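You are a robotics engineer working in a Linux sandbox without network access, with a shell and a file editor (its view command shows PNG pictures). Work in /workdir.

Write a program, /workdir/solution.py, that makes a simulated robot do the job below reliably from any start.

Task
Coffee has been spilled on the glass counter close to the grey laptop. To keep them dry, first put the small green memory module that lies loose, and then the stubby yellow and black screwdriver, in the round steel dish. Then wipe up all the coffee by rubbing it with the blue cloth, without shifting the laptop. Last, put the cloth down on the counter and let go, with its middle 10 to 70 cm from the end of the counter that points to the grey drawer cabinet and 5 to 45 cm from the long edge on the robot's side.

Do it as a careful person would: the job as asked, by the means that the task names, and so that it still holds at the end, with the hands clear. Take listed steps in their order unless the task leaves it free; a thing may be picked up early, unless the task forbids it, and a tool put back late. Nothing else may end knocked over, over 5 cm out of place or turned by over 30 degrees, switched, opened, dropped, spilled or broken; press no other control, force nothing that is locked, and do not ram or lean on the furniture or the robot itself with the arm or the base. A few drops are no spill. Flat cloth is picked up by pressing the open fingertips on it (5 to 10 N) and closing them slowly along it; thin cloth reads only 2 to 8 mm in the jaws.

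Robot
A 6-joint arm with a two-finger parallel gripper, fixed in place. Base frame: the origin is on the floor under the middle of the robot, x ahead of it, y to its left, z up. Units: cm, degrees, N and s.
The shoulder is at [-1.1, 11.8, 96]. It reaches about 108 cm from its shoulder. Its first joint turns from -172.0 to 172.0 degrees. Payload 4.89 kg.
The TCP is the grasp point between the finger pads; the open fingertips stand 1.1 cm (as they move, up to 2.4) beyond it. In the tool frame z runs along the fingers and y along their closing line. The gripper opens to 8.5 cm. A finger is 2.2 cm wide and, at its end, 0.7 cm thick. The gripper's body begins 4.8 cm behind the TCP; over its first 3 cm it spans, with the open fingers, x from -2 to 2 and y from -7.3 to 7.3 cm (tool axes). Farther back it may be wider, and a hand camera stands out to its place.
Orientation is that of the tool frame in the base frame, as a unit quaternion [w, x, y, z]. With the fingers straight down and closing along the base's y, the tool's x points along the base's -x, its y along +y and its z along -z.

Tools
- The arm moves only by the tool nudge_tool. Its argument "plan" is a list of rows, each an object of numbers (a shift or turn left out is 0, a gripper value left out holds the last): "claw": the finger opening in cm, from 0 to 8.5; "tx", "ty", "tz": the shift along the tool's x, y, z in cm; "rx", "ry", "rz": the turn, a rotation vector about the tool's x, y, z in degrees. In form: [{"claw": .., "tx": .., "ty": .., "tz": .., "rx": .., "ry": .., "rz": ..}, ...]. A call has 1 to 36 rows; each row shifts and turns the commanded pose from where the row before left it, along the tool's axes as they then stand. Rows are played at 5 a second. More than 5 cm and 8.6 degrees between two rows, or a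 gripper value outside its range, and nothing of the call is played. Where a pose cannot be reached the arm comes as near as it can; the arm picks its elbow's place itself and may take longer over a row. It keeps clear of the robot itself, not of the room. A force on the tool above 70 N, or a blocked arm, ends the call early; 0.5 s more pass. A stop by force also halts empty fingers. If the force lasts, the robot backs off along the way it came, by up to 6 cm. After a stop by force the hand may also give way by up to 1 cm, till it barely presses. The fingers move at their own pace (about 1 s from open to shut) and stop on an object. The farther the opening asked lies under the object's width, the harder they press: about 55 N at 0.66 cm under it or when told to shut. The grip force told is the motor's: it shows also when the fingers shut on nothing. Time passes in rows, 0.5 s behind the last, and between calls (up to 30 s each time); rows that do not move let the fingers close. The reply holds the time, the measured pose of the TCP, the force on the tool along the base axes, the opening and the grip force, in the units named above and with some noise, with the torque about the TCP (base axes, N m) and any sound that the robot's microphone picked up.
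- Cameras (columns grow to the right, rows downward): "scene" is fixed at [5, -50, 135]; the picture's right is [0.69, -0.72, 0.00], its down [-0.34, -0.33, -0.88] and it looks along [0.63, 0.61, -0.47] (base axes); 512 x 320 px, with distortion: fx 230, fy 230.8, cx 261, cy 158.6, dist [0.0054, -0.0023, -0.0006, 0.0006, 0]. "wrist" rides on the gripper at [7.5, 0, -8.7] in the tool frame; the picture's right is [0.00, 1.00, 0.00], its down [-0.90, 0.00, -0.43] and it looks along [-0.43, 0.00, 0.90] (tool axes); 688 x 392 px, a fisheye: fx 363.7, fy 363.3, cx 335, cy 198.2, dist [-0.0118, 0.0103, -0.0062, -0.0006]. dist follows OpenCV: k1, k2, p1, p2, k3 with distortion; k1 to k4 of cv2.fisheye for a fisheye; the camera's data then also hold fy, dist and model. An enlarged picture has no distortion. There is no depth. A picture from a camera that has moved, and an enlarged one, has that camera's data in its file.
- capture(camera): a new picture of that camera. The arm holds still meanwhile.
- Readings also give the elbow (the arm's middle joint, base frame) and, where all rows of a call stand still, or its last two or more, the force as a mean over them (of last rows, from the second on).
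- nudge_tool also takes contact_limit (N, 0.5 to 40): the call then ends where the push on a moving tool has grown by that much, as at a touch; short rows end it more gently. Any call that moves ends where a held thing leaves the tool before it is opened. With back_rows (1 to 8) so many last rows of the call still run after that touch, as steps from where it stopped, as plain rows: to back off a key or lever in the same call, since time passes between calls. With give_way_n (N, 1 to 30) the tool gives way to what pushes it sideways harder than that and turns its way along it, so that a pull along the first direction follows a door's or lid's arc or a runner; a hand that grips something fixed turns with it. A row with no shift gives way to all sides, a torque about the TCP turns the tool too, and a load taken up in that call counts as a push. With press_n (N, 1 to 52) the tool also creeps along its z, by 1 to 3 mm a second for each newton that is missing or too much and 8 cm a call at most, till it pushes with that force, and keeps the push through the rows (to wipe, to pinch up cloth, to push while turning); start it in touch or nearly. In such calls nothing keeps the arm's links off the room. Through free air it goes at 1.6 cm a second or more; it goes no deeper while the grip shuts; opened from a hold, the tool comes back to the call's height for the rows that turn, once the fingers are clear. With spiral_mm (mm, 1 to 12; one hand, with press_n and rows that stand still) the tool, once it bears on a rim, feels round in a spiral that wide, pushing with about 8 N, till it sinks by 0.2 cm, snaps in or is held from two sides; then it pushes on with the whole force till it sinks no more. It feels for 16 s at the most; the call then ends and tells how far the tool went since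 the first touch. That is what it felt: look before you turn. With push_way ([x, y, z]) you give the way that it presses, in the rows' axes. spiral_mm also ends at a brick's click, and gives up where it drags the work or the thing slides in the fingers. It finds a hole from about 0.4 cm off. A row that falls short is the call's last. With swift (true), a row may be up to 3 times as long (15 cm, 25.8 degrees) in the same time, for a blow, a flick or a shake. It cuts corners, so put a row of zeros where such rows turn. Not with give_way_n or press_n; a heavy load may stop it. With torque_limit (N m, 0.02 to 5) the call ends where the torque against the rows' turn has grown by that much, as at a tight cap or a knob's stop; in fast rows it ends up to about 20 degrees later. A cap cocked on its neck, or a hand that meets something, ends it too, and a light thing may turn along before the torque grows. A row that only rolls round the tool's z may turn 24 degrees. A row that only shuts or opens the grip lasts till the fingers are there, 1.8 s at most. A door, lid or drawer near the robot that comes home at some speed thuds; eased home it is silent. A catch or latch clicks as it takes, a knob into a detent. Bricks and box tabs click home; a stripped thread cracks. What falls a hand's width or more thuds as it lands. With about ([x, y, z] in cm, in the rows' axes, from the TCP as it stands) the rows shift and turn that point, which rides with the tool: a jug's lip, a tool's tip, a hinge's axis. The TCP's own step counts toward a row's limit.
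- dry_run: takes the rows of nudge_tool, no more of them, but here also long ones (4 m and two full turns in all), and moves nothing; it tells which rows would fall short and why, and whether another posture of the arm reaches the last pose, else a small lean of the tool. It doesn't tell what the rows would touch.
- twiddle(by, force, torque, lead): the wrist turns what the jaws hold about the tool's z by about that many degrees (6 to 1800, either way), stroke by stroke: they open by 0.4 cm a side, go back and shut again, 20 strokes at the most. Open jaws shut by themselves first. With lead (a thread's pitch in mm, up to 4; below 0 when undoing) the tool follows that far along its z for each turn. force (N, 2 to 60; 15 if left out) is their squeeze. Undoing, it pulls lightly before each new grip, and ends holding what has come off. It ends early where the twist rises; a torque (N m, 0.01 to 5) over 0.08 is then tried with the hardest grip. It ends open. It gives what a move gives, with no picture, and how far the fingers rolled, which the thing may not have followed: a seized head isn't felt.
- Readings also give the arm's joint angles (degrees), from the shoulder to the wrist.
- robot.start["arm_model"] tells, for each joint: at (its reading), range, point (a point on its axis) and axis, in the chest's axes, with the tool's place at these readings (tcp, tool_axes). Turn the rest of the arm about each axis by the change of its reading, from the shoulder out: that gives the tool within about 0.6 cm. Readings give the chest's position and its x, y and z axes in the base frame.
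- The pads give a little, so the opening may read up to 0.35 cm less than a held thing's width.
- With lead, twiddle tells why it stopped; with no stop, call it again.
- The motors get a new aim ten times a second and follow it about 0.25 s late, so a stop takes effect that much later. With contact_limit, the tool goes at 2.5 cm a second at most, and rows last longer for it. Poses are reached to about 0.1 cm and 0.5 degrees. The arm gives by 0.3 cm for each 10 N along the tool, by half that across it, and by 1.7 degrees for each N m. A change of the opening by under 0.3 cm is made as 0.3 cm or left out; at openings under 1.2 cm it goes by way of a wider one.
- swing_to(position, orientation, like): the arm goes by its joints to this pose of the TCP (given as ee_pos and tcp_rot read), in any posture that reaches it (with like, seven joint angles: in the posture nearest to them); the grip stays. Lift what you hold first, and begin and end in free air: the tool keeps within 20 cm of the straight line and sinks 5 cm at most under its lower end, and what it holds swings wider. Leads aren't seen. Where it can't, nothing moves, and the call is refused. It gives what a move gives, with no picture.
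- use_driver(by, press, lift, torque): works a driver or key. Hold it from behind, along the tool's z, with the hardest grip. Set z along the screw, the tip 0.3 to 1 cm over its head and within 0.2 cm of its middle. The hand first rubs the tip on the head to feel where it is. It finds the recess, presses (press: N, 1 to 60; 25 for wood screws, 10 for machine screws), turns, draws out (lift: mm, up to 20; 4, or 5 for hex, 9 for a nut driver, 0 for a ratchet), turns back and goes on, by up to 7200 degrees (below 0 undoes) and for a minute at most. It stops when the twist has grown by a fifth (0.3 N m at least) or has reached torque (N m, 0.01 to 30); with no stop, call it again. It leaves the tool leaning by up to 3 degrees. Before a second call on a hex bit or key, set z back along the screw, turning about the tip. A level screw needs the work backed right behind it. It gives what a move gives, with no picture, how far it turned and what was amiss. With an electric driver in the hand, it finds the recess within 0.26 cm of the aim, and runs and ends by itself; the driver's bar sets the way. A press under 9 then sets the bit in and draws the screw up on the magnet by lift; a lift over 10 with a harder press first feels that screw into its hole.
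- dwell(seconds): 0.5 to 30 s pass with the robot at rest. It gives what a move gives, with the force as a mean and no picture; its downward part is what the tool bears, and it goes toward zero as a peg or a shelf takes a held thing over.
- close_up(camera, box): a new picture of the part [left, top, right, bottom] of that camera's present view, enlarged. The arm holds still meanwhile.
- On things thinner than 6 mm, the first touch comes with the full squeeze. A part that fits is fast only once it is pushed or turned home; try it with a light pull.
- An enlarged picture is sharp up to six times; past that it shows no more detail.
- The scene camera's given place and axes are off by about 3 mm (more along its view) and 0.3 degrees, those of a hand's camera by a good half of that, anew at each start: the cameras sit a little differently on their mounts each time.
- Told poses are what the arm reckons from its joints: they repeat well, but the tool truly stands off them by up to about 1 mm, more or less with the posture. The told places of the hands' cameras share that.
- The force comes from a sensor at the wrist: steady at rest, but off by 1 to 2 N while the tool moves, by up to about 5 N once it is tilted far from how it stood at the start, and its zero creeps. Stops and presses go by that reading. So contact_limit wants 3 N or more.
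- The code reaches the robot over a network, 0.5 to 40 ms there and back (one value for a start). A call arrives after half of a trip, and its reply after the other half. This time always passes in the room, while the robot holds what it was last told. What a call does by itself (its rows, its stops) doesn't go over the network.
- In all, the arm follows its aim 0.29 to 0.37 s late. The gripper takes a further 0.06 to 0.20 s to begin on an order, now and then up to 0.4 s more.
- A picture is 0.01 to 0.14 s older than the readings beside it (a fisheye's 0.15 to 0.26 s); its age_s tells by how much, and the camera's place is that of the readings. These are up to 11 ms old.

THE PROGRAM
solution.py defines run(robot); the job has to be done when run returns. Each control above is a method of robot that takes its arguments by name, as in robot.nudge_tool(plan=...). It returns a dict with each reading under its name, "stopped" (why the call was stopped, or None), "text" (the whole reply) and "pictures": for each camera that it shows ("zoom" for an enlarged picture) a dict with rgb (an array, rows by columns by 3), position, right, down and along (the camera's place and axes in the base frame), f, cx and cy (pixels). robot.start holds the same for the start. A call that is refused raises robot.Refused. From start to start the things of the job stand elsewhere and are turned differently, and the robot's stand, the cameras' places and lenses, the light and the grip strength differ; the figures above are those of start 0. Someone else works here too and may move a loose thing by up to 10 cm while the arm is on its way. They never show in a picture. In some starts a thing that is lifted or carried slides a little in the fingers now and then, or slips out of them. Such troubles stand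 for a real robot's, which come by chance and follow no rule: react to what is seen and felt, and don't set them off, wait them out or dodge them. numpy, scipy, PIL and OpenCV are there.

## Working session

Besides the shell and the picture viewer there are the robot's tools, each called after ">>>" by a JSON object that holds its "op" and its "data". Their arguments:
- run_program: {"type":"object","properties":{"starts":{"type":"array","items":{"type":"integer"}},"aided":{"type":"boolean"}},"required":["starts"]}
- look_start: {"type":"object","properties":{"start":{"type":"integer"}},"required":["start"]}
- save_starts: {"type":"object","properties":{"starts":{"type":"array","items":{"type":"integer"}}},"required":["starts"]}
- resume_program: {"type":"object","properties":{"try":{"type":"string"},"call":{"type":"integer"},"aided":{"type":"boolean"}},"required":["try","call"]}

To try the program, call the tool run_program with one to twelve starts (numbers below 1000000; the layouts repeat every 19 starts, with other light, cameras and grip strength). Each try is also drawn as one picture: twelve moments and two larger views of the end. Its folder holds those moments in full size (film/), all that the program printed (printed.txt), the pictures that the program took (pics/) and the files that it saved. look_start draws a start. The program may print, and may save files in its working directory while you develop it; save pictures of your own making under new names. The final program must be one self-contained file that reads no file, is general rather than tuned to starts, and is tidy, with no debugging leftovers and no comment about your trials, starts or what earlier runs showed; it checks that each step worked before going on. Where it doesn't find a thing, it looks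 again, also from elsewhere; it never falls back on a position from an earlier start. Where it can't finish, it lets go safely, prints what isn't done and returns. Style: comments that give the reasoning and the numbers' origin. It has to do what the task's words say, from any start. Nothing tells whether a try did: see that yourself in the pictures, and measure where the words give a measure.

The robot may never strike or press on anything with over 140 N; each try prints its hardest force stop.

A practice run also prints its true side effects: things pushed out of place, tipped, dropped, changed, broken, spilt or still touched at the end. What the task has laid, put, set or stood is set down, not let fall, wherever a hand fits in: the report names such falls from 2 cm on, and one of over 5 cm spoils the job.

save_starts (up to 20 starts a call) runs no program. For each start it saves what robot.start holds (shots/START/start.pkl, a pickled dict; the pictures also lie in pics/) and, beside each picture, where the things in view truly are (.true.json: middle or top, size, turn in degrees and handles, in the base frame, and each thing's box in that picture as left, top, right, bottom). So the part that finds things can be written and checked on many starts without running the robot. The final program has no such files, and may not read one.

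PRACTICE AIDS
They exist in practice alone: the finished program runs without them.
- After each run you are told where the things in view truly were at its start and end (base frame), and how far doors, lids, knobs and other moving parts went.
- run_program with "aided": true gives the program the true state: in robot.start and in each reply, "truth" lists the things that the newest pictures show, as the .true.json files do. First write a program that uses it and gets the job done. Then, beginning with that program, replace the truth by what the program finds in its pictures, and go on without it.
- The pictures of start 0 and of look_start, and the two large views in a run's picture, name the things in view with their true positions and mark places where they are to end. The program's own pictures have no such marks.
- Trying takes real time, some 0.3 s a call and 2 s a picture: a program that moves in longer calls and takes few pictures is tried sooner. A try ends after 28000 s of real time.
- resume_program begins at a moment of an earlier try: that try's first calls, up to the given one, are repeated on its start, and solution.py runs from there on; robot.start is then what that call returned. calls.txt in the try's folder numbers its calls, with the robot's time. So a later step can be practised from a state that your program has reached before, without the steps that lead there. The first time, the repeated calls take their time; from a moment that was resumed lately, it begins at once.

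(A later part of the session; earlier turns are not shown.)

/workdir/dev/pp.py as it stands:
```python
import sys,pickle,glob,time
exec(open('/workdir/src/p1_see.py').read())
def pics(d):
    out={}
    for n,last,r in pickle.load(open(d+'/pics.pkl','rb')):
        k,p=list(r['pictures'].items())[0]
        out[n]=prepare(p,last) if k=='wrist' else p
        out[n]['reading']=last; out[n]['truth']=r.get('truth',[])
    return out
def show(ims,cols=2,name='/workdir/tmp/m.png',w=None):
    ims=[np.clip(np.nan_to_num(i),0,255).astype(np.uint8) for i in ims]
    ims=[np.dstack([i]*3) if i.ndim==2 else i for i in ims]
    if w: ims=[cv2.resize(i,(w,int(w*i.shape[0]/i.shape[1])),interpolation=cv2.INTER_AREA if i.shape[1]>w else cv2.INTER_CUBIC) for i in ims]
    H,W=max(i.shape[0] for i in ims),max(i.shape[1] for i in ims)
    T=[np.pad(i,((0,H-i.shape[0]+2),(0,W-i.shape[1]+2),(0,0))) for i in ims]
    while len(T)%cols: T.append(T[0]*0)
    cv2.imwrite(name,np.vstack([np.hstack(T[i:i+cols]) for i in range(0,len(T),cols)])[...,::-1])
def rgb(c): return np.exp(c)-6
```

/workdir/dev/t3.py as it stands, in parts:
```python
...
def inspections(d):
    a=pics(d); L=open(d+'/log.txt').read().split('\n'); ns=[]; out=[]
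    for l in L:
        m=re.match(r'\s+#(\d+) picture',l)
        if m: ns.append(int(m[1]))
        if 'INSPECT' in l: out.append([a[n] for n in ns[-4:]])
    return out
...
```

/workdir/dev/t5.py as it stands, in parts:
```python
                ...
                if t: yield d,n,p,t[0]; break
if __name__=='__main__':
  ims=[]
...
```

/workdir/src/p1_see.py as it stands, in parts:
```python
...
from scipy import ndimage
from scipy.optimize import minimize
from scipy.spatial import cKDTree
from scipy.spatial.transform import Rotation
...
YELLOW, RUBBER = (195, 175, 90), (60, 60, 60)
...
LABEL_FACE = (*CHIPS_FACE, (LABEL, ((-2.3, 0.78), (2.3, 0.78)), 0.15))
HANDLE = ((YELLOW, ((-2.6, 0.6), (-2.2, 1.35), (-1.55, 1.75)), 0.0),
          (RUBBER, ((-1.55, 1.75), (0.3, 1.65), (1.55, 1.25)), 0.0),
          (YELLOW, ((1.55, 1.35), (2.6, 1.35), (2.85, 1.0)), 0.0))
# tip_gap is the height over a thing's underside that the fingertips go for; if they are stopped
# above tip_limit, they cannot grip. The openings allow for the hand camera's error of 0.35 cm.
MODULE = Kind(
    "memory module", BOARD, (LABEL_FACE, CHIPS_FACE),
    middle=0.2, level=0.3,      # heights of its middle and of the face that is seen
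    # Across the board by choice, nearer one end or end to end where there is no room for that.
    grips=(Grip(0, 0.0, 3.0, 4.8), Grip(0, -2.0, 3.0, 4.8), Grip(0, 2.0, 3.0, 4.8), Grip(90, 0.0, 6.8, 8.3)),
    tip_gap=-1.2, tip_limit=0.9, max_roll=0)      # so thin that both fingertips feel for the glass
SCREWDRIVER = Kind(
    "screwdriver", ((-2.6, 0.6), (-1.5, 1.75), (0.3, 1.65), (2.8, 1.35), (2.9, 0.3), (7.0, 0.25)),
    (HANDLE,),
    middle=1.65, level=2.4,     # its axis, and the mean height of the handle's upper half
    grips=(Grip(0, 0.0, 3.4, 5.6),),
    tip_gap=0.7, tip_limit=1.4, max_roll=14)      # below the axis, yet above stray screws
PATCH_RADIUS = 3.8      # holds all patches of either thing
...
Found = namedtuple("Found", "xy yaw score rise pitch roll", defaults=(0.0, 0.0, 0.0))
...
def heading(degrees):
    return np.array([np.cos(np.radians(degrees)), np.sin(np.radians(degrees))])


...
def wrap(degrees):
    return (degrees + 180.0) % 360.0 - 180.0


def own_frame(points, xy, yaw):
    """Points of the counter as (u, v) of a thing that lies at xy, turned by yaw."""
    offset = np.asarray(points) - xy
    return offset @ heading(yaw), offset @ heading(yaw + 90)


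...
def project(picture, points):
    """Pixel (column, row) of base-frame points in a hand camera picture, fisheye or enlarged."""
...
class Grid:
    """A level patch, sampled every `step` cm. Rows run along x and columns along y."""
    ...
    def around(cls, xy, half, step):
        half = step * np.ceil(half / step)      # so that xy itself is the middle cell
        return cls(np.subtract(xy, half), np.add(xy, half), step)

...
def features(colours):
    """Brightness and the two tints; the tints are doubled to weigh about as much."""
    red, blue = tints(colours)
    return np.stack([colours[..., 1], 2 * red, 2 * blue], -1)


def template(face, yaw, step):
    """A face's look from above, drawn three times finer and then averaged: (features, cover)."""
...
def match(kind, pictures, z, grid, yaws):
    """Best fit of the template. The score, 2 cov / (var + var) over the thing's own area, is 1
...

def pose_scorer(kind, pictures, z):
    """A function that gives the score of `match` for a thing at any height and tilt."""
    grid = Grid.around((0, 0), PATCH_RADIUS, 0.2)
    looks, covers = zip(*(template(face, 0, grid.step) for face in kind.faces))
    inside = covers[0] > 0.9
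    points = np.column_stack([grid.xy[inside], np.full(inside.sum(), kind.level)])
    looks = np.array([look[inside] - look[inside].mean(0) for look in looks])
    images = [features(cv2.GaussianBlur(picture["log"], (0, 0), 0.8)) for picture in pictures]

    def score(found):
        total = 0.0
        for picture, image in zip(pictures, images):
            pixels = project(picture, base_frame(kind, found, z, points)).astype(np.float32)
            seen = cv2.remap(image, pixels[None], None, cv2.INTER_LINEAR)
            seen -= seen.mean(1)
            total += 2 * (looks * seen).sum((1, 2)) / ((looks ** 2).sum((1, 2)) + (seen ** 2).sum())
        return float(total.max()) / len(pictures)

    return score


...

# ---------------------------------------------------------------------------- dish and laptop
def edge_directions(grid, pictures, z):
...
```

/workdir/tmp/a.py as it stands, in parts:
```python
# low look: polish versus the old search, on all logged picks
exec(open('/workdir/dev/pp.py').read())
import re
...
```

>>> {"op": "run_program", "data": {"starts": [2,5,9,16,18,1], "aided": true}}

```text
start 2: the program ran to its end; ended at 371 s after 272 calls; force stops 0; side effects: none; picture: runs/021_start2/film.png
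truly, at the start (base frame, cm): eight gigabyte memory module middle [54.8, 29.8, 80.2], turned 124.0 degrees; steel parts dish middle [80.9, -25.0, 82.1], turned 176.0 degrees; stubby screwdriver middle [66.2, 27.8, 81.6], turned -70.0 degrees; cleaning cloth middle [64.2, 48.8, 80.1], its own corners [[52.4, 59.4, 80.1], [53.4, 37.7, 80.2], [75.4, 38.6, 80.1], [74.4, 60.3, 80.2]], 100% lying open; left counter top top [65.0, 51.0, 80.0], turned -90.0 degrees; service cover middle [42.7, -26.3, 82.7], turned -85.0 degrees; base cover middle [50.3, -27.3, 82.7], turned -85.0 degrees; laptop middle [50.4, -27.3, 81.6], turned -85.0 degrees; laptop lid middle [50.3, -27.3, 80.5], turned to -0.0 degrees (shut 0.0, open 135.0); tester screwdriver middle [53.7, -51.9, 80.9], turned -177.0 degrees
truly, at the end (base frame, cm): eight gigabyte memory module middle [73.0, -21.6, 80.3], turned 87.0 degrees; steel parts dish middle [80.9, -25.0, 82.1], turned 176.0 degrees; stubby screwdriver middle [75.3, -22.1, 85.6], turned 131.0 degrees; cleaning cloth middle [64.2, 48.8, 80.1], its own corners [[52.4, 59.4, 80.1], [53.4, 37.7, 80.2], [75.4, 38.6, 80.1], [74.4, 60.3, 80.2]], 100% lying open; left counter top top [65.0, 51.0, 80.0], turned -90.0 degrees; eject pin middle [44.8, 38.2, 80.0], turned -55.0 degrees
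truly, parts that move: laptop lid turns from 0 (shut) to 135 (open) degrees: -0 at the start, -0 to -0 on the way, -0 at the end; spray bottle trigger turns from 0 (shut) to 20 (open) degrees: -0 at the start, -0 to -0 on the way, -0 at the end; kitchen scale tare button slides from 0 (shut) to 2 (open) mm: -0 at the start, -0 to -0 on the way, -0 at the end; disc tray slides from 0 (shut) to 115 (open) mm: 0 at the start, 0 to 0 on the way, 0 at the end
memory module 0 TROUBLE the memory module did not stay in the fingers or in the dish
screwdriver 0 TROUBLE the screwdriver was not found

start 5: the program ran to its end; ended at 705 s after 466 calls; force stops 0; side effects: screw dish was pushed out of place; picture: runs/021_start5/film.png
truly, at the start (base frame, cm): eight gigabyte memory module middle [65.3, 30.1, 80.2], turned 43.0 degrees; steel parts dish middle [87.3, -12.1, 82.1], turned -37.0 degrees; stubby screwdriver middle [52.9, 32.5, 81.6], turned -104.0 degrees; cleaning cloth middle [69.2, 53.8, 80.1], its own corners [[57.4, 64.4, 80.1], [58.4, 42.7, 80.2], [80.4, 43.6, 80.1], [79.4, 65.3, 80.2]], 100% lying open; left counter top top [70.0, 56.0, 80.0], turned -90.0 degrees
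truly, at the end (base frame, cm): eight gigabyte memory module middle [93.8, -2.0, 81.6], turned 176.0 degrees; steel parts dish middle [93.6, 1.3, 82.1], turned -1.0 degrees; stubby screwdriver middle [87.9, -1.1, 85.5], turned -148.0 degrees; cleaning cloth middle [69.2, 53.8, 80.1], its own corners [[57.4, 64.4, 80.1], [58.4, 42.7, 80.2], [80.4, 43.6, 80.1], [79.4, 65.3, 80.2]], 100% lying open; left counter top top [70.0, 56.0, 80.0], turned -90.0 degrees; rear left corner screw middle [65.0, -5.0, 82.2], turned -82.0 degrees; laptop screw middle [74.7, -16.9, 80.2], turned -30.0 degrees; adapter box middle [78.9, 4.8, 65.5], turned -88.0 degrees; adapter box middle [79.9, 16.8, 65.5], turned -93.0 degrees; adapter box middle [78.3, -7.6, 65.5], turned -89.0 degrees; adapter box middle [78.0, 29.0, 65.5], turned -88.0 degrees; adapter box middle [79.8, -19.5, 65.5], turned -92.0 degrees; hub box middle [61.6, 7.8, 62.7], turned -95.0 degrees; base cover middle [55.3, -22.3, 82.7], turned -85.0 degrees
truly, parts that move: laptop lid turns from 0 (shut) to 135 (open) degrees: -0 at the start, -0 to -0 on the way, -0 at the end; kitchen scale tare button slides from 0 (shut) to 2 (open) mm: -0 at the start, -0 to -0 on the way, -0 at the end; eject key slides from 0 (shut) to 1 (open) mm: -0 at the start, -0 to -0 on the way, -0 at the end; disc tray slides from 0 (shut) to 115 (open) mm: 0 at the start, 0 to 0 on the way, 0 at the end
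screwdriver 1 TROUBLE the screwdriver did not stay in the fingers or in the dish

start 9: the program ran to its end; ended at 428 s after 289 calls; force stops 0; side effects: none; picture: runs/021_start9/film.png
truly, at the start (base frame, cm): eight gigabyte memory module middle [66.0, 11.5, 80.2], turned -169.0 degrees; steel parts dish middle [80.5, -21.7, 82.1], turned -79.0 degrees; stubby screwdriver middle [52.3, 12.2, 81.6], turned 24.0 degrees; cleaning cloth middle [64.2, 43.8, 80.1], its own corners [[52.4, 54.4, 80.1], [53.4, 32.7, 80.2], [75.4, 33.6, 80.1], [74.4, 55.3, 80.2]], 100% lying open; left counter top top [65.0, 46.0, 80.0], turned -90.0 degrees
truly, at the end (base frame, cm): eight gigabyte memory module middle [79.5, -25.4, 81.6], turned 161.0 degrees; steel parts dish middle [80.4, -22.5, 82.1], turned -82.0 degrees; stubby screwdriver middle [77.0, -19.8, 84.4], turned 7.0 degrees; cleaning cloth middle [64.2, 43.8, 80.1], its own corners [[52.4, 54.4, 80.1], [53.4, 32.7, 80.2], [75.4, 33.6, 80.1], [74.4, 55.3, 80.2]], 100% lying open; left counter top top [65.0, 46.0, 80.0], turned -90.0 degrees; eject pin middle [44.8, 33.2, 80.0], turned -55.0 degrees
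truly, parts that move: spray bottle trigger turns from 0 (shut) to 20 (open) degrees: -0 at the start, -0 to -0 on the way, -0 at the end; kitchen scale tare button slides from 0 (shut) to 2 (open) mm: -0 at the start, -0 to -0 on the way, -0 at the end; laptop lid turns from 0 (shut) to 135 (open) degrees: -0 at the start, -0 to -0 on the way, -0 at the end; disc tray slides from 0 (shut) to 115 (open) mm: 0 at the start, 0 to 0 on the way, 0 at the end
memory module could not be picked for the test
screwdriver 0 TROUBLE the screwdriver was not found

start 16: the program ran to its end; ended at 576 s after 403 calls; force stops 0; side effects: none; picture: runs/021_start16/film.png
truly, at the start (base frame, cm): eight gigabyte memory module middle [86.1, 39.6, 80.2], turned 147.0 degrees; steel parts dish middle [80.4, -7.3, 82.1], turned -180.0 degrees; stubby screwdriver middle [63.8, 17.9, 81.6], turned 110.0 degrees; cleaning cloth middle [69.2, 48.8, 80.1], its own corners [[57.4, 59.5, 80.1], [58.4, 37.7, 80.2], [80.4, 38.6, 80.1], [79.4, 60.3, 80.2]], 100% lying open; left counter top top [70.0, 51.0, 80.0], turned -90.0 degrees; service cover middle [47.7, -26.3, 82.7], turned -85.0 degrees; base cover middle [55.3, -27.3, 82.7], turned -85.0 degrees; laptop middle [55.4, -27.3, 81.6], turned -85.0 degrees; laptop lid middle [55.3, -27.3, 80.5], turned to -0.0 degrees (shut 0.0, open 135.0)
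truly, at the end (base frame, cm): eight gigabyte memory module middle [81.9, -6.3, 81.6], turned -172.0 degrees; steel parts dish middle [82.4, -9.2, 82.1], turned -166.0 degrees; stubby screwdriver middle [72.6, -12.3, 81.7], turned 146.0 degrees; cleaning cloth middle [69.2, 48.8, 80.1], its own corners [[57.4, 59.5, 80.1], [58.4, 37.7, 80.2], [80.4, 38.6, 80.1], [79.4, 60.3, 80.2]], 100% lying open; left counter top top [70.0, 51.0, 80.0], turned -90.0 degrees; laptop screw middle [53.1, -7.2, 80.3], turned -55.0 degrees; left side screw middle [49.3, -11.4, 82.2], turned -38.0 degrees; base cover middle [55.3, -27.3, 82.7], turned -85.0 degrees; laptop lid middle [55.3, -27.3, 80.5], turned to -0.0 degrees (shut 0.0, open 135.0); adapter box middle [78.3, -12.6, 65.5], turned -89.0 degrees; laptop middle [55.4, -27.3, 81.6], turned -85.0 degrees; adapter box middle [78.9, -0.2, 65.5], turned -87.0 degrees; service cover middle [47.7, -26.3, 82.7], turned -85.0 degrees; adapter box middle [79.8, -24.5, 65.5], turned -92.0 degrees; drive case box middle [60.7, -10.7, 62.5], turned -89.0 degrees; adapter box middle [79.9, 11.8, 65.5], turned -93.0 degrees
truly, parts that move: laptop lid turns from 0 (shut) to 135 (open) degrees: -0 at the start, -0 to -0 on the way, -0 at the end; spray bottle trigger turns from 0 (shut) to 20 (open) degrees: -0 at the start, -0 to -0 on the way, -0 at the end; kitchen scale tare button slides from 0 (shut) to 2 (open) mm: -0 at the start, -0 to -0 on the way, -0 at the end
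memory module could not be picked for the test
screwdriver 1 TROUBLE the screwdriver did not stay in the fingers or in the dish

start 18: the program ran to its end; ended at 657 s after 437 calls; force stops 0; side effects: screw dish was pushed out of place; picture: runs/021_start18/film.png
truly, at the start (base frame, cm): eight gigabyte memory module middle [61.6, 12.3, 80.2], turned -99.0 degrees; steel parts dish middle [86.8, -4.4, 82.1], turned 179.0 degrees; stubby screwdriver middle [47.1, 14.6, 81.6], turned -143.0 degrees; cleaning cloth middle [64.2, 43.8, 80.1], its own corners [[52.4, 54.5, 80.1], [53.4, 32.7, 80.2], [75.4, 33.6, 80.1], [74.4, 55.3, 80.2]], 100% lying open; left counter top top [65.0, 46.0, 80.0], turned -90.0 degrees
truly, at the end (base frame, cm): eight gigabyte memory module middle [89.4, -5.8, 81.6], turned -23.0 degrees; steel parts dish middle [90.5, -3.1, 82.1], turned 144.0 degrees; stubby screwdriver middle [90.1, -3.2, 82.8], turned -178.0 degrees; cleaning cloth middle [64.2, 43.8, 80.1], its own corners [[52.4, 54.5, 80.1], [53.4, 32.7, 80.2], [75.4, 33.6, 80.1], [74.4, 55.3, 80.2]], 100% lying open; left counter top top [65.0, 46.0, 80.0], turned -90.0 degrees; adapter box middle [74.9, 6.8, 65.5], turned -93.0 degrees; adapter box middle [73.9, -5.2, 65.5], turned -87.0 degrees; adapter box middle [73.0, 19.0, 65.5], turned -88.0 degrees; laptop screw middle [69.7, -26.9, 80.2], turned -30.0 degrees; adapter box middle [73.3, -17.6, 65.5], turned -89.0 degrees
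truly, parts that move: laptop lid turns from 0 (shut) to 135 (open) degrees: -0 at the start, -0 to -0 on the way, -0 at the end; spray bottle trigger turns from 0 (shut) to 20 (open) degrees: -0 at the start, -0 to -0 on the way, -0 at the end; kitchen scale tare button slides from 0 (shut) to 2 (open) mm: -0 at the start, -0 to -0 on the way, -0 at the end

start 1: the program ran to its end; ended at 472 s after 312 calls; force stops 0; side effects: screw dish was pushed out of place; picture: runs/021_start1/film.png
truly, at the start (base frame, cm): eight gigabyte memory module middle [82.9, 24.2, 80.2], turned 6.0 degrees; steel parts dish middle [88.7, -23.6, 82.1], turned -157.0 degrees; stubby screwdriver middle [54.0, 27.9, 81.6], turned -132.0 degrees; cleaning cloth middle [69.2, 48.8, 80.1], its own corners [[57.4, 59.5, 80.1], [58.4, 37.7, 80.2], [80.4, 38.6, 80.1], [79.4, 60.3, 80.2]], 100% lying open; left counter top top [70.0, 51.0, 80.0], turned -90.0 degrees
truly, at the end (base frame, cm): eight gigabyte memory module middle [94.6, -23.0, 81.6], turned -78.0 degrees; steel parts dish middle [97.8, -22.7, 82.1], turned -123.0 degrees; stubby screwdriver middle [98.3, -20.3, 82.8], turned 146.0 degrees; cleaning cloth middle [69.2, 48.8, 80.1], its own corners [[57.4, 59.5, 80.1], [58.4, 37.7, 80.2], [80.4, 38.6, 80.1], [79.4, 60.3, 80.2]], 100% lying open; left counter top top [70.0, 51.0, 80.0], turned -90.0 degrees; laptop screw middle [74.7, -21.9, 80.2], turned -30.0 degrees; rear left corner screw middle [65.0, -9.9, 82.2], turned -82.0 degrees; rear middle screw middle [63.5, -21.7, 82.2], turned -69.0 degrees; adapter box middle [78.3, -12.6, 65.5], turned -89.0 degrees; adapter box middle [79.8, -24.5, 65.5], turned -92.0 degrees; adapter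 box middle [78.9, -0.2, 65.5], turned -87.0 degrees; base cover middle [55.3, -27.3, 82.7], turned -85.0 degrees; disc tray middle [108.0, -45.6, 80.5], slid to 0.0 (shut 0.0, open 11.5); laptop lid middle [55.3, -27.3, 80.5], turned to -0.0 degrees (shut 0.0, open 135.0); laptop middle [55.4, -27.3, 81.6], turned -85.0 degrees; optical drive middle [110.6, -45.0, 80.5], turned -90.0 degrees
truly, parts that move: laptop lid turns from 0 (shut) to 135 (open) degrees: -0 at the start, -0 to -0 on the way, -0 at the end; disc tray slides from 0 (shut) to 115 (open) mm: 0 at the start, 0 to 0 on the way, 0 at the end; eject key slides from 0 (shut) to 1 (open) mm: -0 at the start, -0 to -0 on the way, -0 at the end; kitchen scale tare button slides from 0 (shut) to 2 (open) mm: -0 at the start, -0 to -0 on the way, -0 at the end
memory module could not be picked for the test
```

```bash
cd /workdir; cat > dev/rimlog.py <<'E'
import sys,re
for d in sys.argv[1:]:
    print('=====',d); out=[]; 
    for l in open(d+'/log.txt'):
        l=l.strip().replace('memory module','M').replace('screwdriver','S').replace('Found','').replace(' -> ','=')
        if l.startswith('TRUE'):
            if 'cloth' not in l: out.append('['+re.sub(r'TRUE ?|y module|\[|\]|,|el parts ','',l).strip()+']')
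        elif l.startswith('DROP'): out.append('\n'+l)
        elif l.startswith(('find_pose','lastlook','RECOV','TROUBLE','LOWER','PICK','PUT_BACK')): out.append(l.replace('find_pose ','pose').replace('lastlook','ll'))
        elif l.startswith('CHOOSE_GRASP'): out.append('G'+re.search(r'\(\(([^)]*)\)',l)[1][:7])
        elif l.startswith('IS_IN_DISH') and 'True' in l: out.append('IN')
        elif 'left the tool' in l: out.append('SLIP')
    t=' '.join(out)
    for line in t.split('\n'): print(line[:int(1100)])
E
python3 dev/rimlog.py runs/021_start2 runs/021_start9 runs/021_start1
```

```text
===== runs/021_start2
[emor 54.8 29.8 80.2 124.0 0] [l parts dish 80.9 -25.0 82.1 176.0 0] [S 66.2 27.8 81.6 -70.0 0] [emor 43.2 -34.0 81.9 -85.0 0] G0,0.00, ll (54.86,29.96,124,s0.89) PICK M=Hold(M,0,0.0) 
DROP r9.2 rel-34 [emor 73.0 -21.6 80.3 87.0 4] poseM=(73.07,-21.53,88,s0.90,rise0.11,p-2,r11) G90,0.00 ll (73.04,-21.55,87,s0.85) PICK M=None poseM=(73.05,-21.54,88,s0.90,rise0.12,p-1,r11) G90,0.00 ll (73.10,-21.54,88,s0.85) PICK M=None poseM=(73.08,-21.53,88,s0.90,rise0.11,p-1,r11) G90,0.00 ll (73.07,-21.54,88,s0.85) PICK M=None poseM=(73.08,-21.54,88,s0.90,rise0.06,p-1,r11) G90,0.00 ll (73.05,-21.54,88,s0.85) PICK M=None poseM=(73.10,-21.54,88,s0.90,rise0.02,p-1,r11) G90,0.00 ll (73.05,-21.56,88,s0.85) PICK M=None poseM=(73.10,-21.53,88,s0.90,rise0.03,p-1,r11) G90,0.00 ll (73.10,-21.53,88,s0.85) PICK M=None poseM=(73.05,-21.51,88,s0.90,rise0.18,p-2,r12) G90,0.00 ll (73.04,-21.53,87,s0.85) PICK M=None poseM=(73.07,-21.54,88,s0.90,rise0.08,p-1,r11) G90,0.00 ll (73.08,-21.53,87,s0.85) PICK M=None poseM=(73.07,-21.54,88,s0.90,rise0.08,p-2,r11) G90,0.00 ll (73.08,-21.54,88,s0.85) PICK M=None poseM=(73.09,-21.53,88,s0.90,rise0.06,p-1,r11) G90,0.00 ll (73.07,-21.55,88,s0.85) PICK M=None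 poseM=(73.10,-21.56,88,s0.90,rise-0.01,p-0,r11) G90,0.00 ll (73.09,-21.50,87,s0.84) PICK M=None poseM=(
DROP r5.8 rel-24 [S 75.3 -22.1 85.6 131.0 54] poseS=(82.07,-32.33,-82,s0.44,rise0.72,p-65,r0) poseS=(47.25,-11.36,95,s0.51,rise-0.39,p69,r0) poseS=(32.44,8.98,-181,s0.22,rise-15.47,p-23,r0) TROUBLE the S was not found
===== runs/021_start9
[emor 66.0 11.5 80.2 -169.0 0] [l parts dish 80.5 -21.7 82.1 -79.0 0] [S 52.3 12.2 81.6 24.0 0] G0,0.00, ll (65.65,11.20,-168,s0.84) PICK M=Hold(M,0,0.0) 
DROP r8.3 rel4 [emor 71.2 -24.4 82.5 148.0 40] poseM=(71.06,-24.58,148,s0.93,rise2.19,p33,r-31) G0,2.00, ll (71.07,-24.55,148,s0.90,rise2.19,p33,r-31) PICK M=Hold(M,0,2.0) [emor 82.3 -19.5 87.7 163.0 41] LOWER=1.16 [emor 82.7 -20.3 81.6 157.0 0] poseM=(82.61,-20.46,157,s0.90,rise1.22,p-2,r12) IN RECOVERED 46s poseM=(82.56,-20.42,157,s0.90,rise1.29,p-2,r13) IN G0,2.00, ll (82.60,-20.42,157,s0.82,rise1.29,p-2,r13) PICK M=Hold(M,0,2.0) 
DROP r9.4 rel-28 [emor 71.9 -25.2 80.3 103.0 2] poseM=(71.85,-25.36,103,s0.91,rise-0.07,p-1,r11) G90,0.00 ll (71.89,-25.43,103,s0.82) PICK M=Hold(M,90,0.0) [emor 78.4 -21.2 85.2 74.0 2] LOWER=1.40 [emor 78.4 -21.4 81.6 74.0 0] poseM=(78.31,-21.54,74,s0.92,rise1.23,p-1,r11) IN RECOVERED 46s poseM=(78.34,-21.54,74,s0.92,rise1.16,p-1,r11) IN G0,0.00, ll (78.39,-21.35,74,s0.92,rise1.16,p-1,r11) PICK M=Hold(M,0,0.0) 
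DROP r7.6 rel-3 [emor 71.6 -18.4 82.5 160.0 44] poseM=(71.47,-18.58,160,s0.90,rise2.16,p45,r0) G0,0.00, [emor 69.4 -9.7 80.2 175.0 0] ll (71.63,-17.95,182,s0.07,rise2.16,p45,r0) PICK M=None G0,0.00, ll (69.27,-9.95,175,s0.90) PICK M=Hold(M,0,0.0) [emor 79.7 -24.5 85.0 164.0 0] LOWER=1.35 [emor 79.7 -24.7 81.6 164.0 0] poseM=(79.64,-24.83,164,s0.87,rise1.23,p-2,r-11) IN RECOVERED 54s poseM=(79.61,-24.85,164,s0.86,rise1.32,p-2,r-10) IN G0,0.00, ll (79.62,-24.83,164,s0.85,rise1.32,p-2,r-10) PICK M=None poseM=(79.51,-24.99,162,s0.87,rise1.28,p-2,r12) IN G0,0.00, ll (79.57,-24.98,163,s0.85,rise1.28,p-2,r12) PICK M=None [emor 79.6 -25.2 81.6 162.0 0] [l parts dish 80.4 -22.2 82.1 -81.0 0] poseM=(79.52,-25.33,162,s0.87,rise1.23,p-2,r-11) IN G0,0.00, ll (79.53,-25.33,162,s0.84,rise1.23,p-2,r-11) PICK M=None poseM=(79.51,-25.37,162,s0.87,rise1.17,p-1,r-8) IN G0,0.00, ll (79.51,-25.38,162,s0.84,rise1.17,p-1,r-8) PICK M=None [l parts dish 80.4 -22.5 82.1 -82.0 0] G0,0.00, ll (50.31,11.16,26,s0.81) PICK S=Hold(S,0,0.0) 
DROP r6.6 rel37 [S 77.0 -19.8 84.4 7.0 44] poseS=(65.12,-16.21,5,s0.16,rise1.56,p51,r0) [emor 43.2 -39.0 81.9 -85.0 0] poseS=(46.90,-15.44,96,s0.44,rise-0.28,p-36,r0) poseS=(31.56,20.60,179,s0.15,rise5.25,p-6,r0) TROUBLE the S was not found
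===== runs/021_start1
[emor 82.9 24.2 80.2 6.0 0] [l parts dish 88.7 -23.6 82.1 -157.0 0] [S 54.0 27.9 81.6 -132.0 0] [emor 48.2 -34.0 81.9 -85.0 0] G0,0.00, ll (83.09,24.48,6,s0.90) PICK M=Hold(M,0,0.0) 
DROP r5.6 rel75 SLIP [emor 87.4 -13.3 80.2 5.0 0] poseM=(87.63,-13.13,6,s0.92,rise-0.14,p1,r13) G90,0.00 ll (87.55,-13.18,6,s0.87) PICK M=Hold(M,90,0.0) [emor 90.9 -23.9 85.2 74.0 0] LOWER=1.37 [emor 91.2 -24.1 81.6 74.0 0] poseM=(91.50,-23.87,74,s0.92,rise1.09,p-0,r10) IN RECOVERED 50s poseM=(91.50,-23.87,74,s0.92,rise1.07,p-0,r8) IN G0,0.00, ll (91.30,-23.67,74,s0.92,rise1.07,p-0,r8) PICK M=Hold(M,0,0.0) 
DROP r5.1 rel-42 [emor 86.0 -22.0 81.6 -112.0 0] poseM=(86.27,-21.83,-111,s0.89,rise1.08,p1,r-8) IN RECOVERED 12s poseM=(86.26,-21.82,-111,s0.90,rise1.03,p1,r-8) IN G0,0.00, ll (86.13,-21.61,-111,s0.93,rise1.03,p1,r-8) PICK M=None poseM=(86.09,-21.73,-113,s0.90,rise1.07,p0,r-8) IN G0,0.00, ll (85.96,-21.55,-112,s0.92,rise1.07,p0,r-8) PICK M=None [emor 85.7 -21.8 81.6 -114.0 0] [l parts dish 88.3 -23.5 82.1 -160.0 0] poseM=(85.95,-21.63,-114,s0.90,rise1.06,p0,r-8) IN G0,0.00, ll (85.85,-21.43,-114,s0.93,rise1.06,p0,r-8) PICK M=None [emor 85.3 -21.6 81.6 -117.0 0] [l parts dish 88.0 -23.4 82.1 -162.0 0] poseM=(85.63,-21.40,-117,s0.90,rise1.08,p0,r-8) IN G0,0.00, ll (85.52,-21.23,-117,s0.92,rise1.08,p0,r-8) PICK M=None [emor 85.1 -21.4 81.6 -122.0 0] [l parts dish 87.5 -23.5 82.1 -167.0 0] G0,0.00, ll (55.64,29.87,-132,s0.85) PICK S=Hold(S,0,0.0) 
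DROP r8.2 rel-19 [S 77.3 -19.5 83.5 146.0 35] poseS=(78.93,-20.23,150,s0.90,rise1.91,p-1,r0) G0,0.00, ll (79.19,-20.44,146,s0.82,rise1.91,p-1,r0) PICK S=Hold(S,0,0.0) [emor 90.1 -23.4 81.6 -101.0 0] [l parts dish 93.2 -24.4 82.1 -146.0 0] [S 87.8 -24.6 86.7 -165.0 33] [emor 94.6 -22.9 81.6 -78.0 0] [l parts dish 97.8 -22.6 82.1 -123.0 0] [S 93.3 -25.6 86.6 -164.0 31] LOWER=1.08 PUT_BACK=None [S 77.1 -19.1 81.6 145.0 0] G0,0.00, ll (79.23,-20.19,145,s0.86) PICK S=Hold(S,0,0.0) [S 97.6 -20.9 86.5 152.0 16] LOWER=1.76 [S 98.1 -20.9 83.0 149.0 0] poseS=(100.74,-22.06,147,s0.83,rise1.03,p8,r0) IN RECOVERED 82s poseS=(100.79,-22.11,147,s0.83,rise0.96,p9,r0) IN G0,0.00, ll (100.86,-22.25,148,s0.83,rise0.96,p9,r0) PICK S=Hold(S,0,0.0) 
DROP r6.3 rel37 SLIP poseS=(100.14,-22.32,138,s0.83,rise1.17,p8,r0) IN RECOVERED 11s poseS=(100.17,-22.33,138,s0.83,rise1.14,p8,r0) IN G0,0.00, ll (100.22,-22.44,139,s0.83,rise1.14,p8,r0) PICK S=Hold(S,0,0.0) 
DROP r8.3 rel37 [S 81.7 -10.0 81.4 -123.0 100] G0,0.00, ll (83.16,-7.84,-119,s0.80) PICK S=Hold(S,0,0.0) [S 98.2 -20.3 86.1 145.0 94] LOWER=1.19 [S 98.3 -20.3 82.8 146.0 100] poseS=(100.89,-21.57,153,s0.78,rise1.04,p9,r0) IN RECOVERED 43s
```

```bash
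cd /workdir && cat > dev/drops.py <<'E'
exec(open('/workdir/dev/pp.py').read())
import re
def drops(d):
    P=pics(d); L=open(d+'/log.txt').read().split('\n'); out=[]
    for i,l in enumerate(L):
        if 'DROP' in l:
            ns=[]
            for m in L[i:]:
                k=re.match(r'\s+#(\d+) picture',m)
                if k: ns.append(int(k[1]))
                if 'IS_IN_DISH' in m or 'TROUBLE' in m or len(ns)==3: break
            name='S' if 'screwdriver' in [x for x in L[:i] if 'PICK' in x][-1] else 'M'
            key='stubby' if name=='S' else 'eight'
            T=[t for t in P[ns[0]]['truth'] if key in t['name']]; D=[t for t in P[ns[0]]['truth'] if 'dish' in t['name']]
            out.append((name,[P[n] for n in ns],T[0] if T else None,D[0] if D else None))
    return out
if __name__=='__main__':
    ims=[]
    for d in sorted(glob.glob(sys.argv[1])):
        for name,ps,T,D in drops(d):
            if name not in sys.argv[2] or T is None: continue
            c=project(ps[0],T['centre']).astype(int); im=np.pad(ps[0]['rgb'],((100,100),(100,100),(0,0)))[c[1]:c[1]+200,c[0]:c[0]+200]
            im=cv2.resize(im,None,fx=1.5,fy=1.5); cv2.putText(im,'%s z%.1f t%s'%(d.split('start')[-1],T['centre'][2],T.get('tilt')),(3,14),0,0.5,(255,0,0),2); ims.append(im)
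            last=T
    print(last); show(ims,4)
E
python3 dev/drops.py 'runs/021_*' S; grep -A14 -m1 "CHOOSE_GRASP memory module -> ((90" runs/021_start2/log.txt | cut -c1-140
```

```text
{'name': 'stubby screwdriver', 'centre': [77.0, -19.8, 84.4], 'size': [9.5, 3.6, 3.3], 'yaw': 7.0, 'tilt': 44, 'foot_top_z': [80.1, 88.7], 'handles': [[74.7, -20.0, 85.5]]}
  CHOOSE_GRASP memory module -> ((90,0.00,6.80,8.30),Pose([ 73.1 -21.5  81.2],[-2.  0. -0.]))
    #36 t68 n7 [73.08, -21.53, 87.15] F [0.5, 0.2, 0.2] w 8.53 0.0 
    #37 picture
  lastlook Found(73.04,-21.55,87,s0.85)
    #38 t70 n3 [73.09, -21.54, 86.18] F [0.1, 0.1, 0.0] w 8.53 0.1 
    #39 t71 n23 [73.12, -21.54, 85.28] F [-0.3, -0.1, 0.7] w 8.53 0.5 stopped in row 6: the force on the tool changed by as much as was aske
    #40 t73 n6 [73.08, -21.55, 91.31] F [0.2, 0.0, 0.1] w 8.53 0.1 
  PICK memory module -> None
    #41 t74 n4 [73.08, -21.56, 97.02] F [0.1, -0.5, -0.2] w 8.53 0.2 
    #42 t76 n4 [73.08, -21.56, 97.01] F [0.1, -0.3, -0.3] w 8.53 0.0 
    #43 t77 n4 [71.13, -20.9, 97.03] F [-0.2, -0.3, -0.1] w 8.53 0.2 
    #44 picture
  find_thing memory module -> Found(73.09,-21.55,88,s0.84)
    #45 t80 n4 [71.13, -20.9, 97.03] F [0.3, 0.0, -0.1] w 8.53 0.1 
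    #46 t81 n4 [69.41, -26.7, 97.04] F [0.2, 0.2, 0.3] w 8.53 0.1 
```

View /workdir/tmp/m.png

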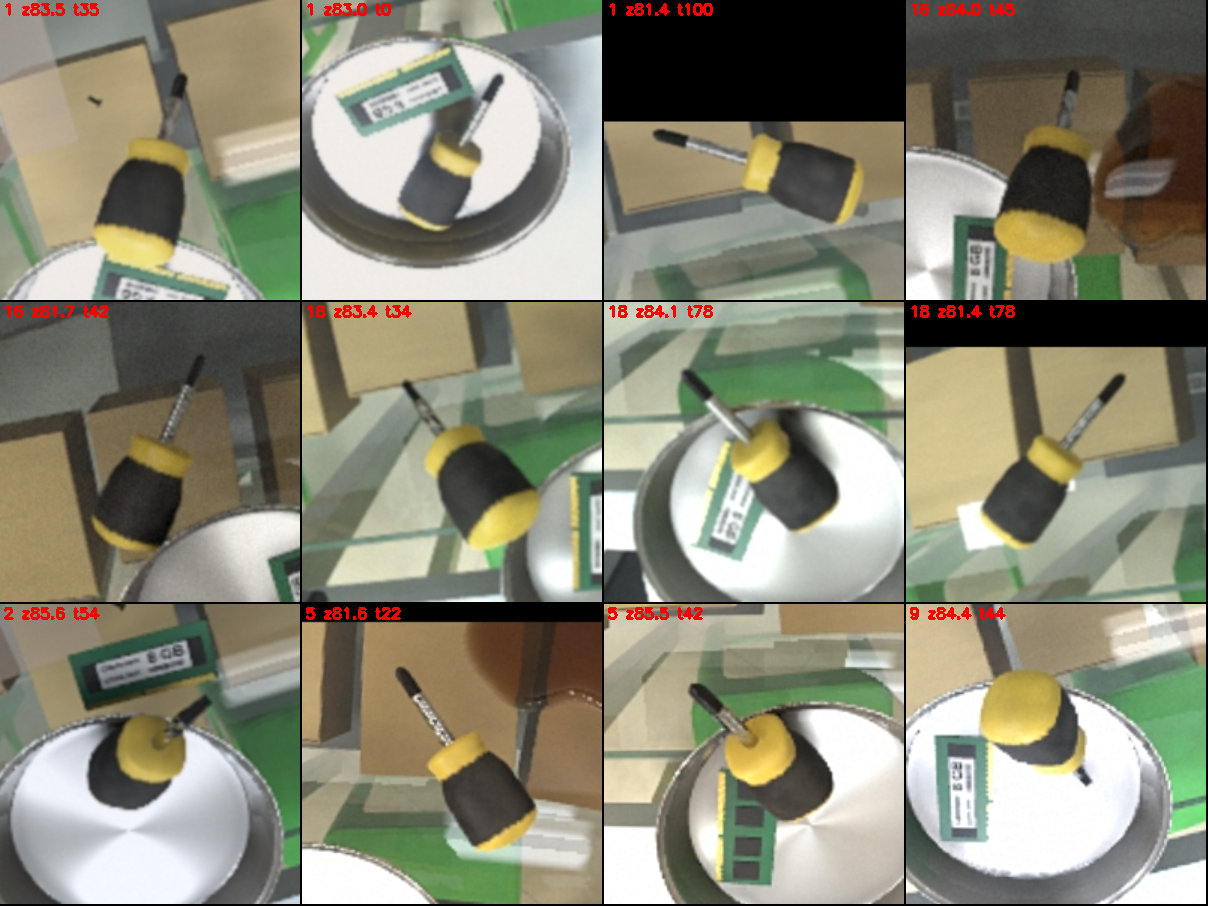

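```bash
cd /workdir && python3 - <<'E'
s=open('src/p1_see.py').read()
s=s.replace('''from scipy.optimize import minimize
''','')
old=s[s.index('def pose_scorer('):s.index('# ---------------------------------------------------------------------------- dish and laptop')]
new='''def skin(kind):
    """Points on a thing's surface, from its middle; their normals, which are as long as the
    area that they stand for; and their features on each of its faces."""
    if kind is MODULE:
        grid = Grid.around((0, 0), PATCH_RADIUS, 0.25)
        looks, covers = zip(*(template(face, 0, grid.step) for face in kind.faces))
        inside = covers[0] > 0.9
        points = np.column_stack([grid.xy[inside], np.full(inside.sum(), kind.level - kind.middle)])
        return points, np.tile([0.0, 0.0, 1.0], (len(points), 1)), np.array([look[inside] for look in looks])
    rows = []      # the handle is its outline, turned round its axis
    for colour, profile, _ in kind.faces[0]:
        for start, end in zip(profile, profile[1:]):
            count = int(np.hypot(*np.subtract(end, start)) / 0.3) + 1
            du, dr = step = np.subtract(end, start) / count
            for (u, r), angle in product(start + np.outer(np.arange(count) + 0.5, step), range(0, 360, 20)):
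                rows.append([(u, *r * heading(angle)), (-r * dr, *r * du * heading(angle)), colour])
    points, normals, colours = np.array(rows).transpose(1, 0, 2)
    return points, normals, features(np.log(colours + 6))[None]


def pose_scores(kind, pictures, z, poses):
    """The score of `match`, as a mean over the views, for rows of (x, y, rise, yaw, pitch, roll)."""
    points, normals, looks = skin(kind)
    turns = Rotation.from_euler("ZYX", poses[:, 3:], degrees=True).as_matrix().transpose(0, 2, 1)
    middles = poses[:, :3] + [0, 0, z + kind.middle]
    total = 0.0
    for picture in pictures:
        sight = np.einsum("kij,kj->ki", turns, picture["position"] - middles)      # in its own frame
        weights = np.maximum(sight @ normals.T, 0) ** 2 / np.linalg.norm(normals, axis=1) + 1e-9
        weights /= weights.sum(1, keepdims=True)
        pixels = project(picture, points @ turns + middles[:, None]).astype(np.float32)
        seen = features(cv2.remap(cv2.GaussianBlur(picture["log"], (0, 0), 1.0), pixels, None, cv2.INTER_LINEAR))
        seen -= np.einsum("kn,knc->kc", weights, seen)[:, None]
        variances = (weights @ (looks ** 2).sum(2).T - ((weights @ looks) ** 2).sum(2).T
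                     + (weights * (seen ** 2).sum(2)).sum(1, keepdims=True))
        total += 2 * np.tensordot(weights[..., None] * seen, looks, ((1, 2), (1, 2))) / (variances + 1e-9)
    return total.max(1) / len(pictures)


def find_pose(kind, pictures, z, guess, spread, count):
    """The best pose within `spread` of a guess. `count` poses are drawn at random; then, round by
    round, the best so far are varied by ever less."""
    draw = partial(np.random.default_rng(0).uniform, -1, 1)
    middle = np.array([*guess.xy, guess.rise, guess.yaw, guess.pitch, guess.roll])
    poses = middle + spread * draw((count, 6))
    reach = np.minimum(spread, (1.0, 1.0, 1.0, 25, 25, 25))      # within which a fit still shows
    for step in range(12):
        scores = pose_scores(kind, pictures, z, poses)
        best = poses[np.argsort(-scores)[:max(int(count / 60 * 0.7 ** step), 3)]]
        varied = np.repeat(best, 20, axis=0) + reach * 0.8 ** step * draw((20 * len(best), 6))
        poses = np.vstack([best, np.clip(varied, middle - spread, middle + spread)])
    x, y, rise, yaw, pitch, roll = best[0]
    return Found(np.array([x, y]), yaw, float(scores.max()), rise, pitch, roll)


'''
s=s.replace(old,new)
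old=s[s.index('HANDLE = ('):s.index('# tip_gap is the height')]
new='''HANDLE = ((YELLOW, ((-2.65, 0.0), (-2.6, 0.6), (-2.2, 1.35), (-1.55, 1.75)), 0.0),
          (RUBBER, ((-1.55, 1.75), (0.3, 1.65), (1.55, 1.25)), 0.0),
          (YELLOW, ((1.55, 1.35), (2.6, 1.35), (2.85, 1.0), (2.9, 0.4)), 0.0))
'''
s=s.replace(old,new)
open('src/p1_see.py','w').write(s)
E
cat > tmp/a.py <<'E'
exec(open('/workdir/dev/drops.py').read().split("if __name__")[0])
def F(f): return '(y%.0f s%.2f rise %.2f p%.0f r%.0f)'%(wrap(f.yaw),f.score,f.rise,f.pitch,f.roll)
rng=np.random.default_rng(1)
for d in sorted(glob.glob('runs/021_*')):
    for name,ps,T,D in drops(d):
        if T is None or len(ps)<3: continue
        K=MODULE if name=='M' else SCREWDRIVER
        c=np.array(T['centre'] if name=='M' else T['handles'][0]); t=time.time()
        g=Found(c[:2]+rng.uniform(-4,4,2),0,0,2.2)
        f=find_pose(K,ps,80,g,np.array([6,6,2.5,180,60,50 if name=='M' else 0]),20000)
        print(d[-2:],name,'true rise %.1f yaw %.0f tilt %s'%(c[2]-80-K.middle,T['yaw'],T['tilt']),'err',np.round(f.xy-c[:2],1),F(f),'%.1fs'%(time.time()-t))
E
python3 tmp/a.py
```

```text
t1 M true rise 0.0 yaw 5 tilt 0 err [0.2 0.2] (y5 s0.92 rise -0.09 p4 r14) 5.3s
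t1 M true rise 1.4 yaw -112 tilt 0 err [0.3 0.2] (y-110 s0.87 rise 0.96 p4 r3) 5.0s
t1 S true rise 3.4 yaw 146 tilt 35 err [0.2 0.3] (y144 s0.95 rise 2.65 p40 r0) 10.0s
t1 S true rise 1.4 yaw 141 tilt 0 err [0.5 0.3] (y138 s0.78 rise 0.75 p10 r0) 8.3s
16 S true rise 4.1 yaw 160 tilt 45 err [-0.2  0.3] (y160 s0.94 rise 3.95 p49 r0) 7.9s
16 S true rise 0.1 yaw 152 tilt 42 err [-0.3  0.3] (y145 s0.93 rise -0.06 p8 r0) 8.3s
18 M true rise 3.0 yaw -169 tilt 26 err [-0.2 -0.1] (y-170 s0.88 rise 3.26 p-27 r12) 4.9s
18 M true rise 0.0 yaw -106 tilt 0 err [-0.2 -0.1] (y-107 s0.87 rise 0.21 p-3 r-9) 4.8s
18 M true rise 4.2 yaw -165 tilt 0 err [-0.1 -0.1] (y-165 s0.93 rise 4.40 p-2 r-7) 5.3s
18 M true rise 3.1 yaw -8 tilt 29 err [-0.1 -0.2] (y-7 s0.89 rise 3.28 p30 r-8) 5.3s
18 S true rise 3.1 yaw -139 tilt 34 err [-0.3 -0.3] (y-139 s0.93 rise 2.88 p38 r0) 9.4s
18 S true rise 1.8 yaw -139 tilt 78 err [-0.4 -0.4] (y-146 s0.86 rise 1.91 p-17 r0) 9.3s
t2 M true rise 0.1 yaw 87 tilt 4 err [0.1 0.1] (y89 s0.89 rise 0.07 p-3 r12) 4.4s
t2 S true rise 1.9 yaw 131 tilt 54 err [-0.2  0.3] (y136 s0.90 rise 2.22 p-47 r0) 10.1s
t5 M true rise 2.9 yaw 17 tilt 26 err [-0.   0.2] (y17 s0.90 rise 2.98 p26 r3) 5.6s
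t5 M true rise 0.0 yaw -29 tilt 180 err [-0.1  0.3] (y151 s0.94 rise 0.07 p-0 r-2) 5.8s
t5 M true rise 4.2 yaw 116 tilt 180 err [-0.1  0.2] (y-64 s0.95 rise 4.32 p0 r1) 5.5s
t5 S true rise -0.1 yaw -143 tilt 22 err [-0.3  0. ] (y-141 s0.94 rise -0.12 p4 r0) 9.2s
t5 S true rise 2.1 yaw -149 tilt 42 err [-0.3  0. ] (y-149 s0.91 rise 2.37 p-37 r0) 8.3s
t9 M true rise 2.3 yaw 148 tilt 40 err [-0.2 -0.2] (y148 s0.93 rise 2.20 p35 r-27) 4.3s
t9 M true rise 0.1 yaw 103 tilt 2 err [-0.  -0.1] (y104 s0.90 rise -0.06 p-2 r12) 4.7s
t9 M true rise 2.3 yaw 160 tilt 44 err [-0.1 -0.2] (y159 s0.91 rise 2.34 p46 r0) 4.4s
t9 S true rise 3.9 yaw 7 tilt 44 err [-0.3 -2.5] (y103 s0.73 rise 2.50 p-37 r0) 8.2s
```

```bash
cd /workdir && nproc && cat > tmp/a.py <<'E'
import os; os.environ['OMP_NUM_THREADS']='1'; os.environ['OPENBLAS_NUM_THREADS']='1'
exec(open('/workdir/dev/drops.py').read().split("if __name__")[0])
from multiprocessing import Pool
cv2.setNumThreads(1)
def F(f): return '(y%.0f s%.2f rise %.2f p%.0f r%.0f)'%(wrap(f.yaw),f.score,f.rise,f.pitch,f.roll)
def one(d):
    o=[]
    for name,ps,T,D in drops(d):
        if T is None or len(ps)<3 or name=='S': continue
        # screwdriver is elsewhere: all fits are false
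        c=np.array(T['centre'])
        f=find_pose(SCREWDRIVER,ps,80,Found(c[:2],0,0,2.2),np.array([6,6,2.5,180,60,0]),10000); o.append('S%.2f'%f.score)
        g=c[:2]+11*(c[:2]-D['centre'][:2])/np.linalg.norm(c[:2]-D['centre'][:2])
        f=find_pose(MODULE,ps,80,Found(g,0,0,2.2),np.array([6,6,2.5,180,50,50]),10000); o.append('M%.2f'%f.score)
    return d,o
R=re.compile(r'find_thing (memory module|screwdriver) -> Found\(([-\d.]+),([-\d.]+),([-\d]+),s([\d.]+)')
def low(d):
    P=pics(d); L=open(d+'/log.txt').read().split('\n'); out=[]; z=80
    for i,l in enumerate(L):
        if 'find_level' in l: z=float(l.split()[-1])
        if 'CHOOSE_GRASP' in l:
            hi=[m for m in map(R.search,L[:i]) if m][-1]; lo=R.search(L[i+3]); n=int(re.search(r'#(\d+)',L[i+2])[1])
            K=MODULE if 'mem' in hi[1] else SCREWDRIVER
            b=Found(np.array([float(hi[2]),float(hi[3])]),float(hi[4]),0)
            f=find_pose(K,[P[n]],z if K is MODULE else 80,b,np.array([1.5,1.5,0,12,0,0]),600)
            o=np.array([float(lo[2]),float(lo[3])]); u,v=own_frame(f.xy,o,b.yaw)
            out.append('%s%.2f %s'%(K.name[0],f.score,'MOVED' if np.linalg.norm(o-b.xy)>1.5 else '(%.1f %.1f %.0f)'%(u,v,wrap(2*(f.yaw-float(lo[4])))/2)))
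    return d[5:],' | '.join(out)
with Pool(4) as p:
    for r in p.map(one,sorted(glob.glob('runs/021_*'))): print(*r)
    for r in p.map(low,sorted(glob.glob('runs/019_*')+glob.glob('runs/020_*'))): print(*r)
E
time python3 tmp/a.py
```

```text
2
runs/021_start1 ['S0.43', 'M0.34', 'S0.45', 'M0.31']
runs/021_start16 []
runs/021_start18 ['S0.45', 'M0.24', 'S0.48', 'M0.24', 'S0.40', 'M0.24', 'S0.40', 'M0.18']
runs/021_start2 ['S0.41', 'M0.27']
runs/021_start5 ['S0.42', 'M0.27', 'S0.42', 'M0.25', 'S0.47', 'M0.22']
runs/021_start9 ['S0.47', 'M0.26', 'S0.40', 'M0.25', 'S0.44', 'M0.29']
019_start23 m0.92 (-0.0 -0.0 -1) | s0.09 MOVED | s0.89 (0.2 0.0 1)
019_start28 m0.93 (-0.0 0.0 -1) | s0.89 (-0.1 -0.0 -1) | s0.89 (-0.2 0.0 -1) | s0.88 (-0.1 0.0 -0)
019_start29 m0.88 (-0.1 0.0 -0) | s0.04 MOVED | s0.89 (-0.3 -0.0 1)
019_start31 m0.85 (0.0 0.0 1) | s0.88 (0.2 -0.1 2)
019_start32 m0.90 (-0.0 0.0 -0) | s0.86 (-0.1 -0.0 1)
019_start33 m0.92 (0.0 0.0 1) | m0.92 (0.1 -0.0 0) | s0.27 MOVED | s0.90 (0.2 -0.0 0)
020_start19 m0.92 (0.0 -0.0 1) | s0.29 MOVED | s0.91 (-0.2 -0.1 0)
020_start20 m0.92 (0.0 0.0 -0) | m0.90 (-0.1 0.0 0) | s0.89 (0.2 0.1 -0)
020_start21 m0.90 (-0.1 0.0 0)
020_start22 m0.92 (-0.0 0.0 -0) | s0.11 MOVED | s0.81 (-0.1 -0.1 -1) | s0.81 (-0.2 0.0 1) | s0.81 (-0.1 -0.0 -1) | s0.81 (-0.2 -0.0 -2) | s0.81 (-0.1 -0.0 -2) | s0.81 (-0.2 -0.0 -2)
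020_start24 m0.90 (0.0 0.0 -1) | s0.90 (0.1 0.0 -0)
020_start25 m0.84 (-0.1 -0.0 1) | m0.87 (-0.3 0.0 -0) | s0.91 (-0.2 -0.0 1)
020_start26 m0.85 (0.1 0.0 -0) | s0.87 (-0.2 -0.2 -3)
020_start27 m0.84 (-0.0 0.0 -1) | m0.84 (0.0 -0.0 -1) | s0.84 (0.2 -0.0 1)
020_start34 m0.91 (0.0 0.0 1) | s0.90 (0.1 0.0 -1)
020_start35 m0.87 (0.1 -0.0 1) | s0.89 (0.2 0.1 -1)
020_start36 m0.87 (0.1 0.0 1) | s0.92 (0.2 0.0 1)
020_start37 m0.87 (-0.1 0.1 1) | m0.87 (-0.0 -0.0 -0) | m0.87 (0.0 0.0 0) | s0.88 (0.1 -0.0 1) | s0.92 (0.2 0.0 2)
real	0m50.760s
user	1m24.954s
sys	0m12.602s
```

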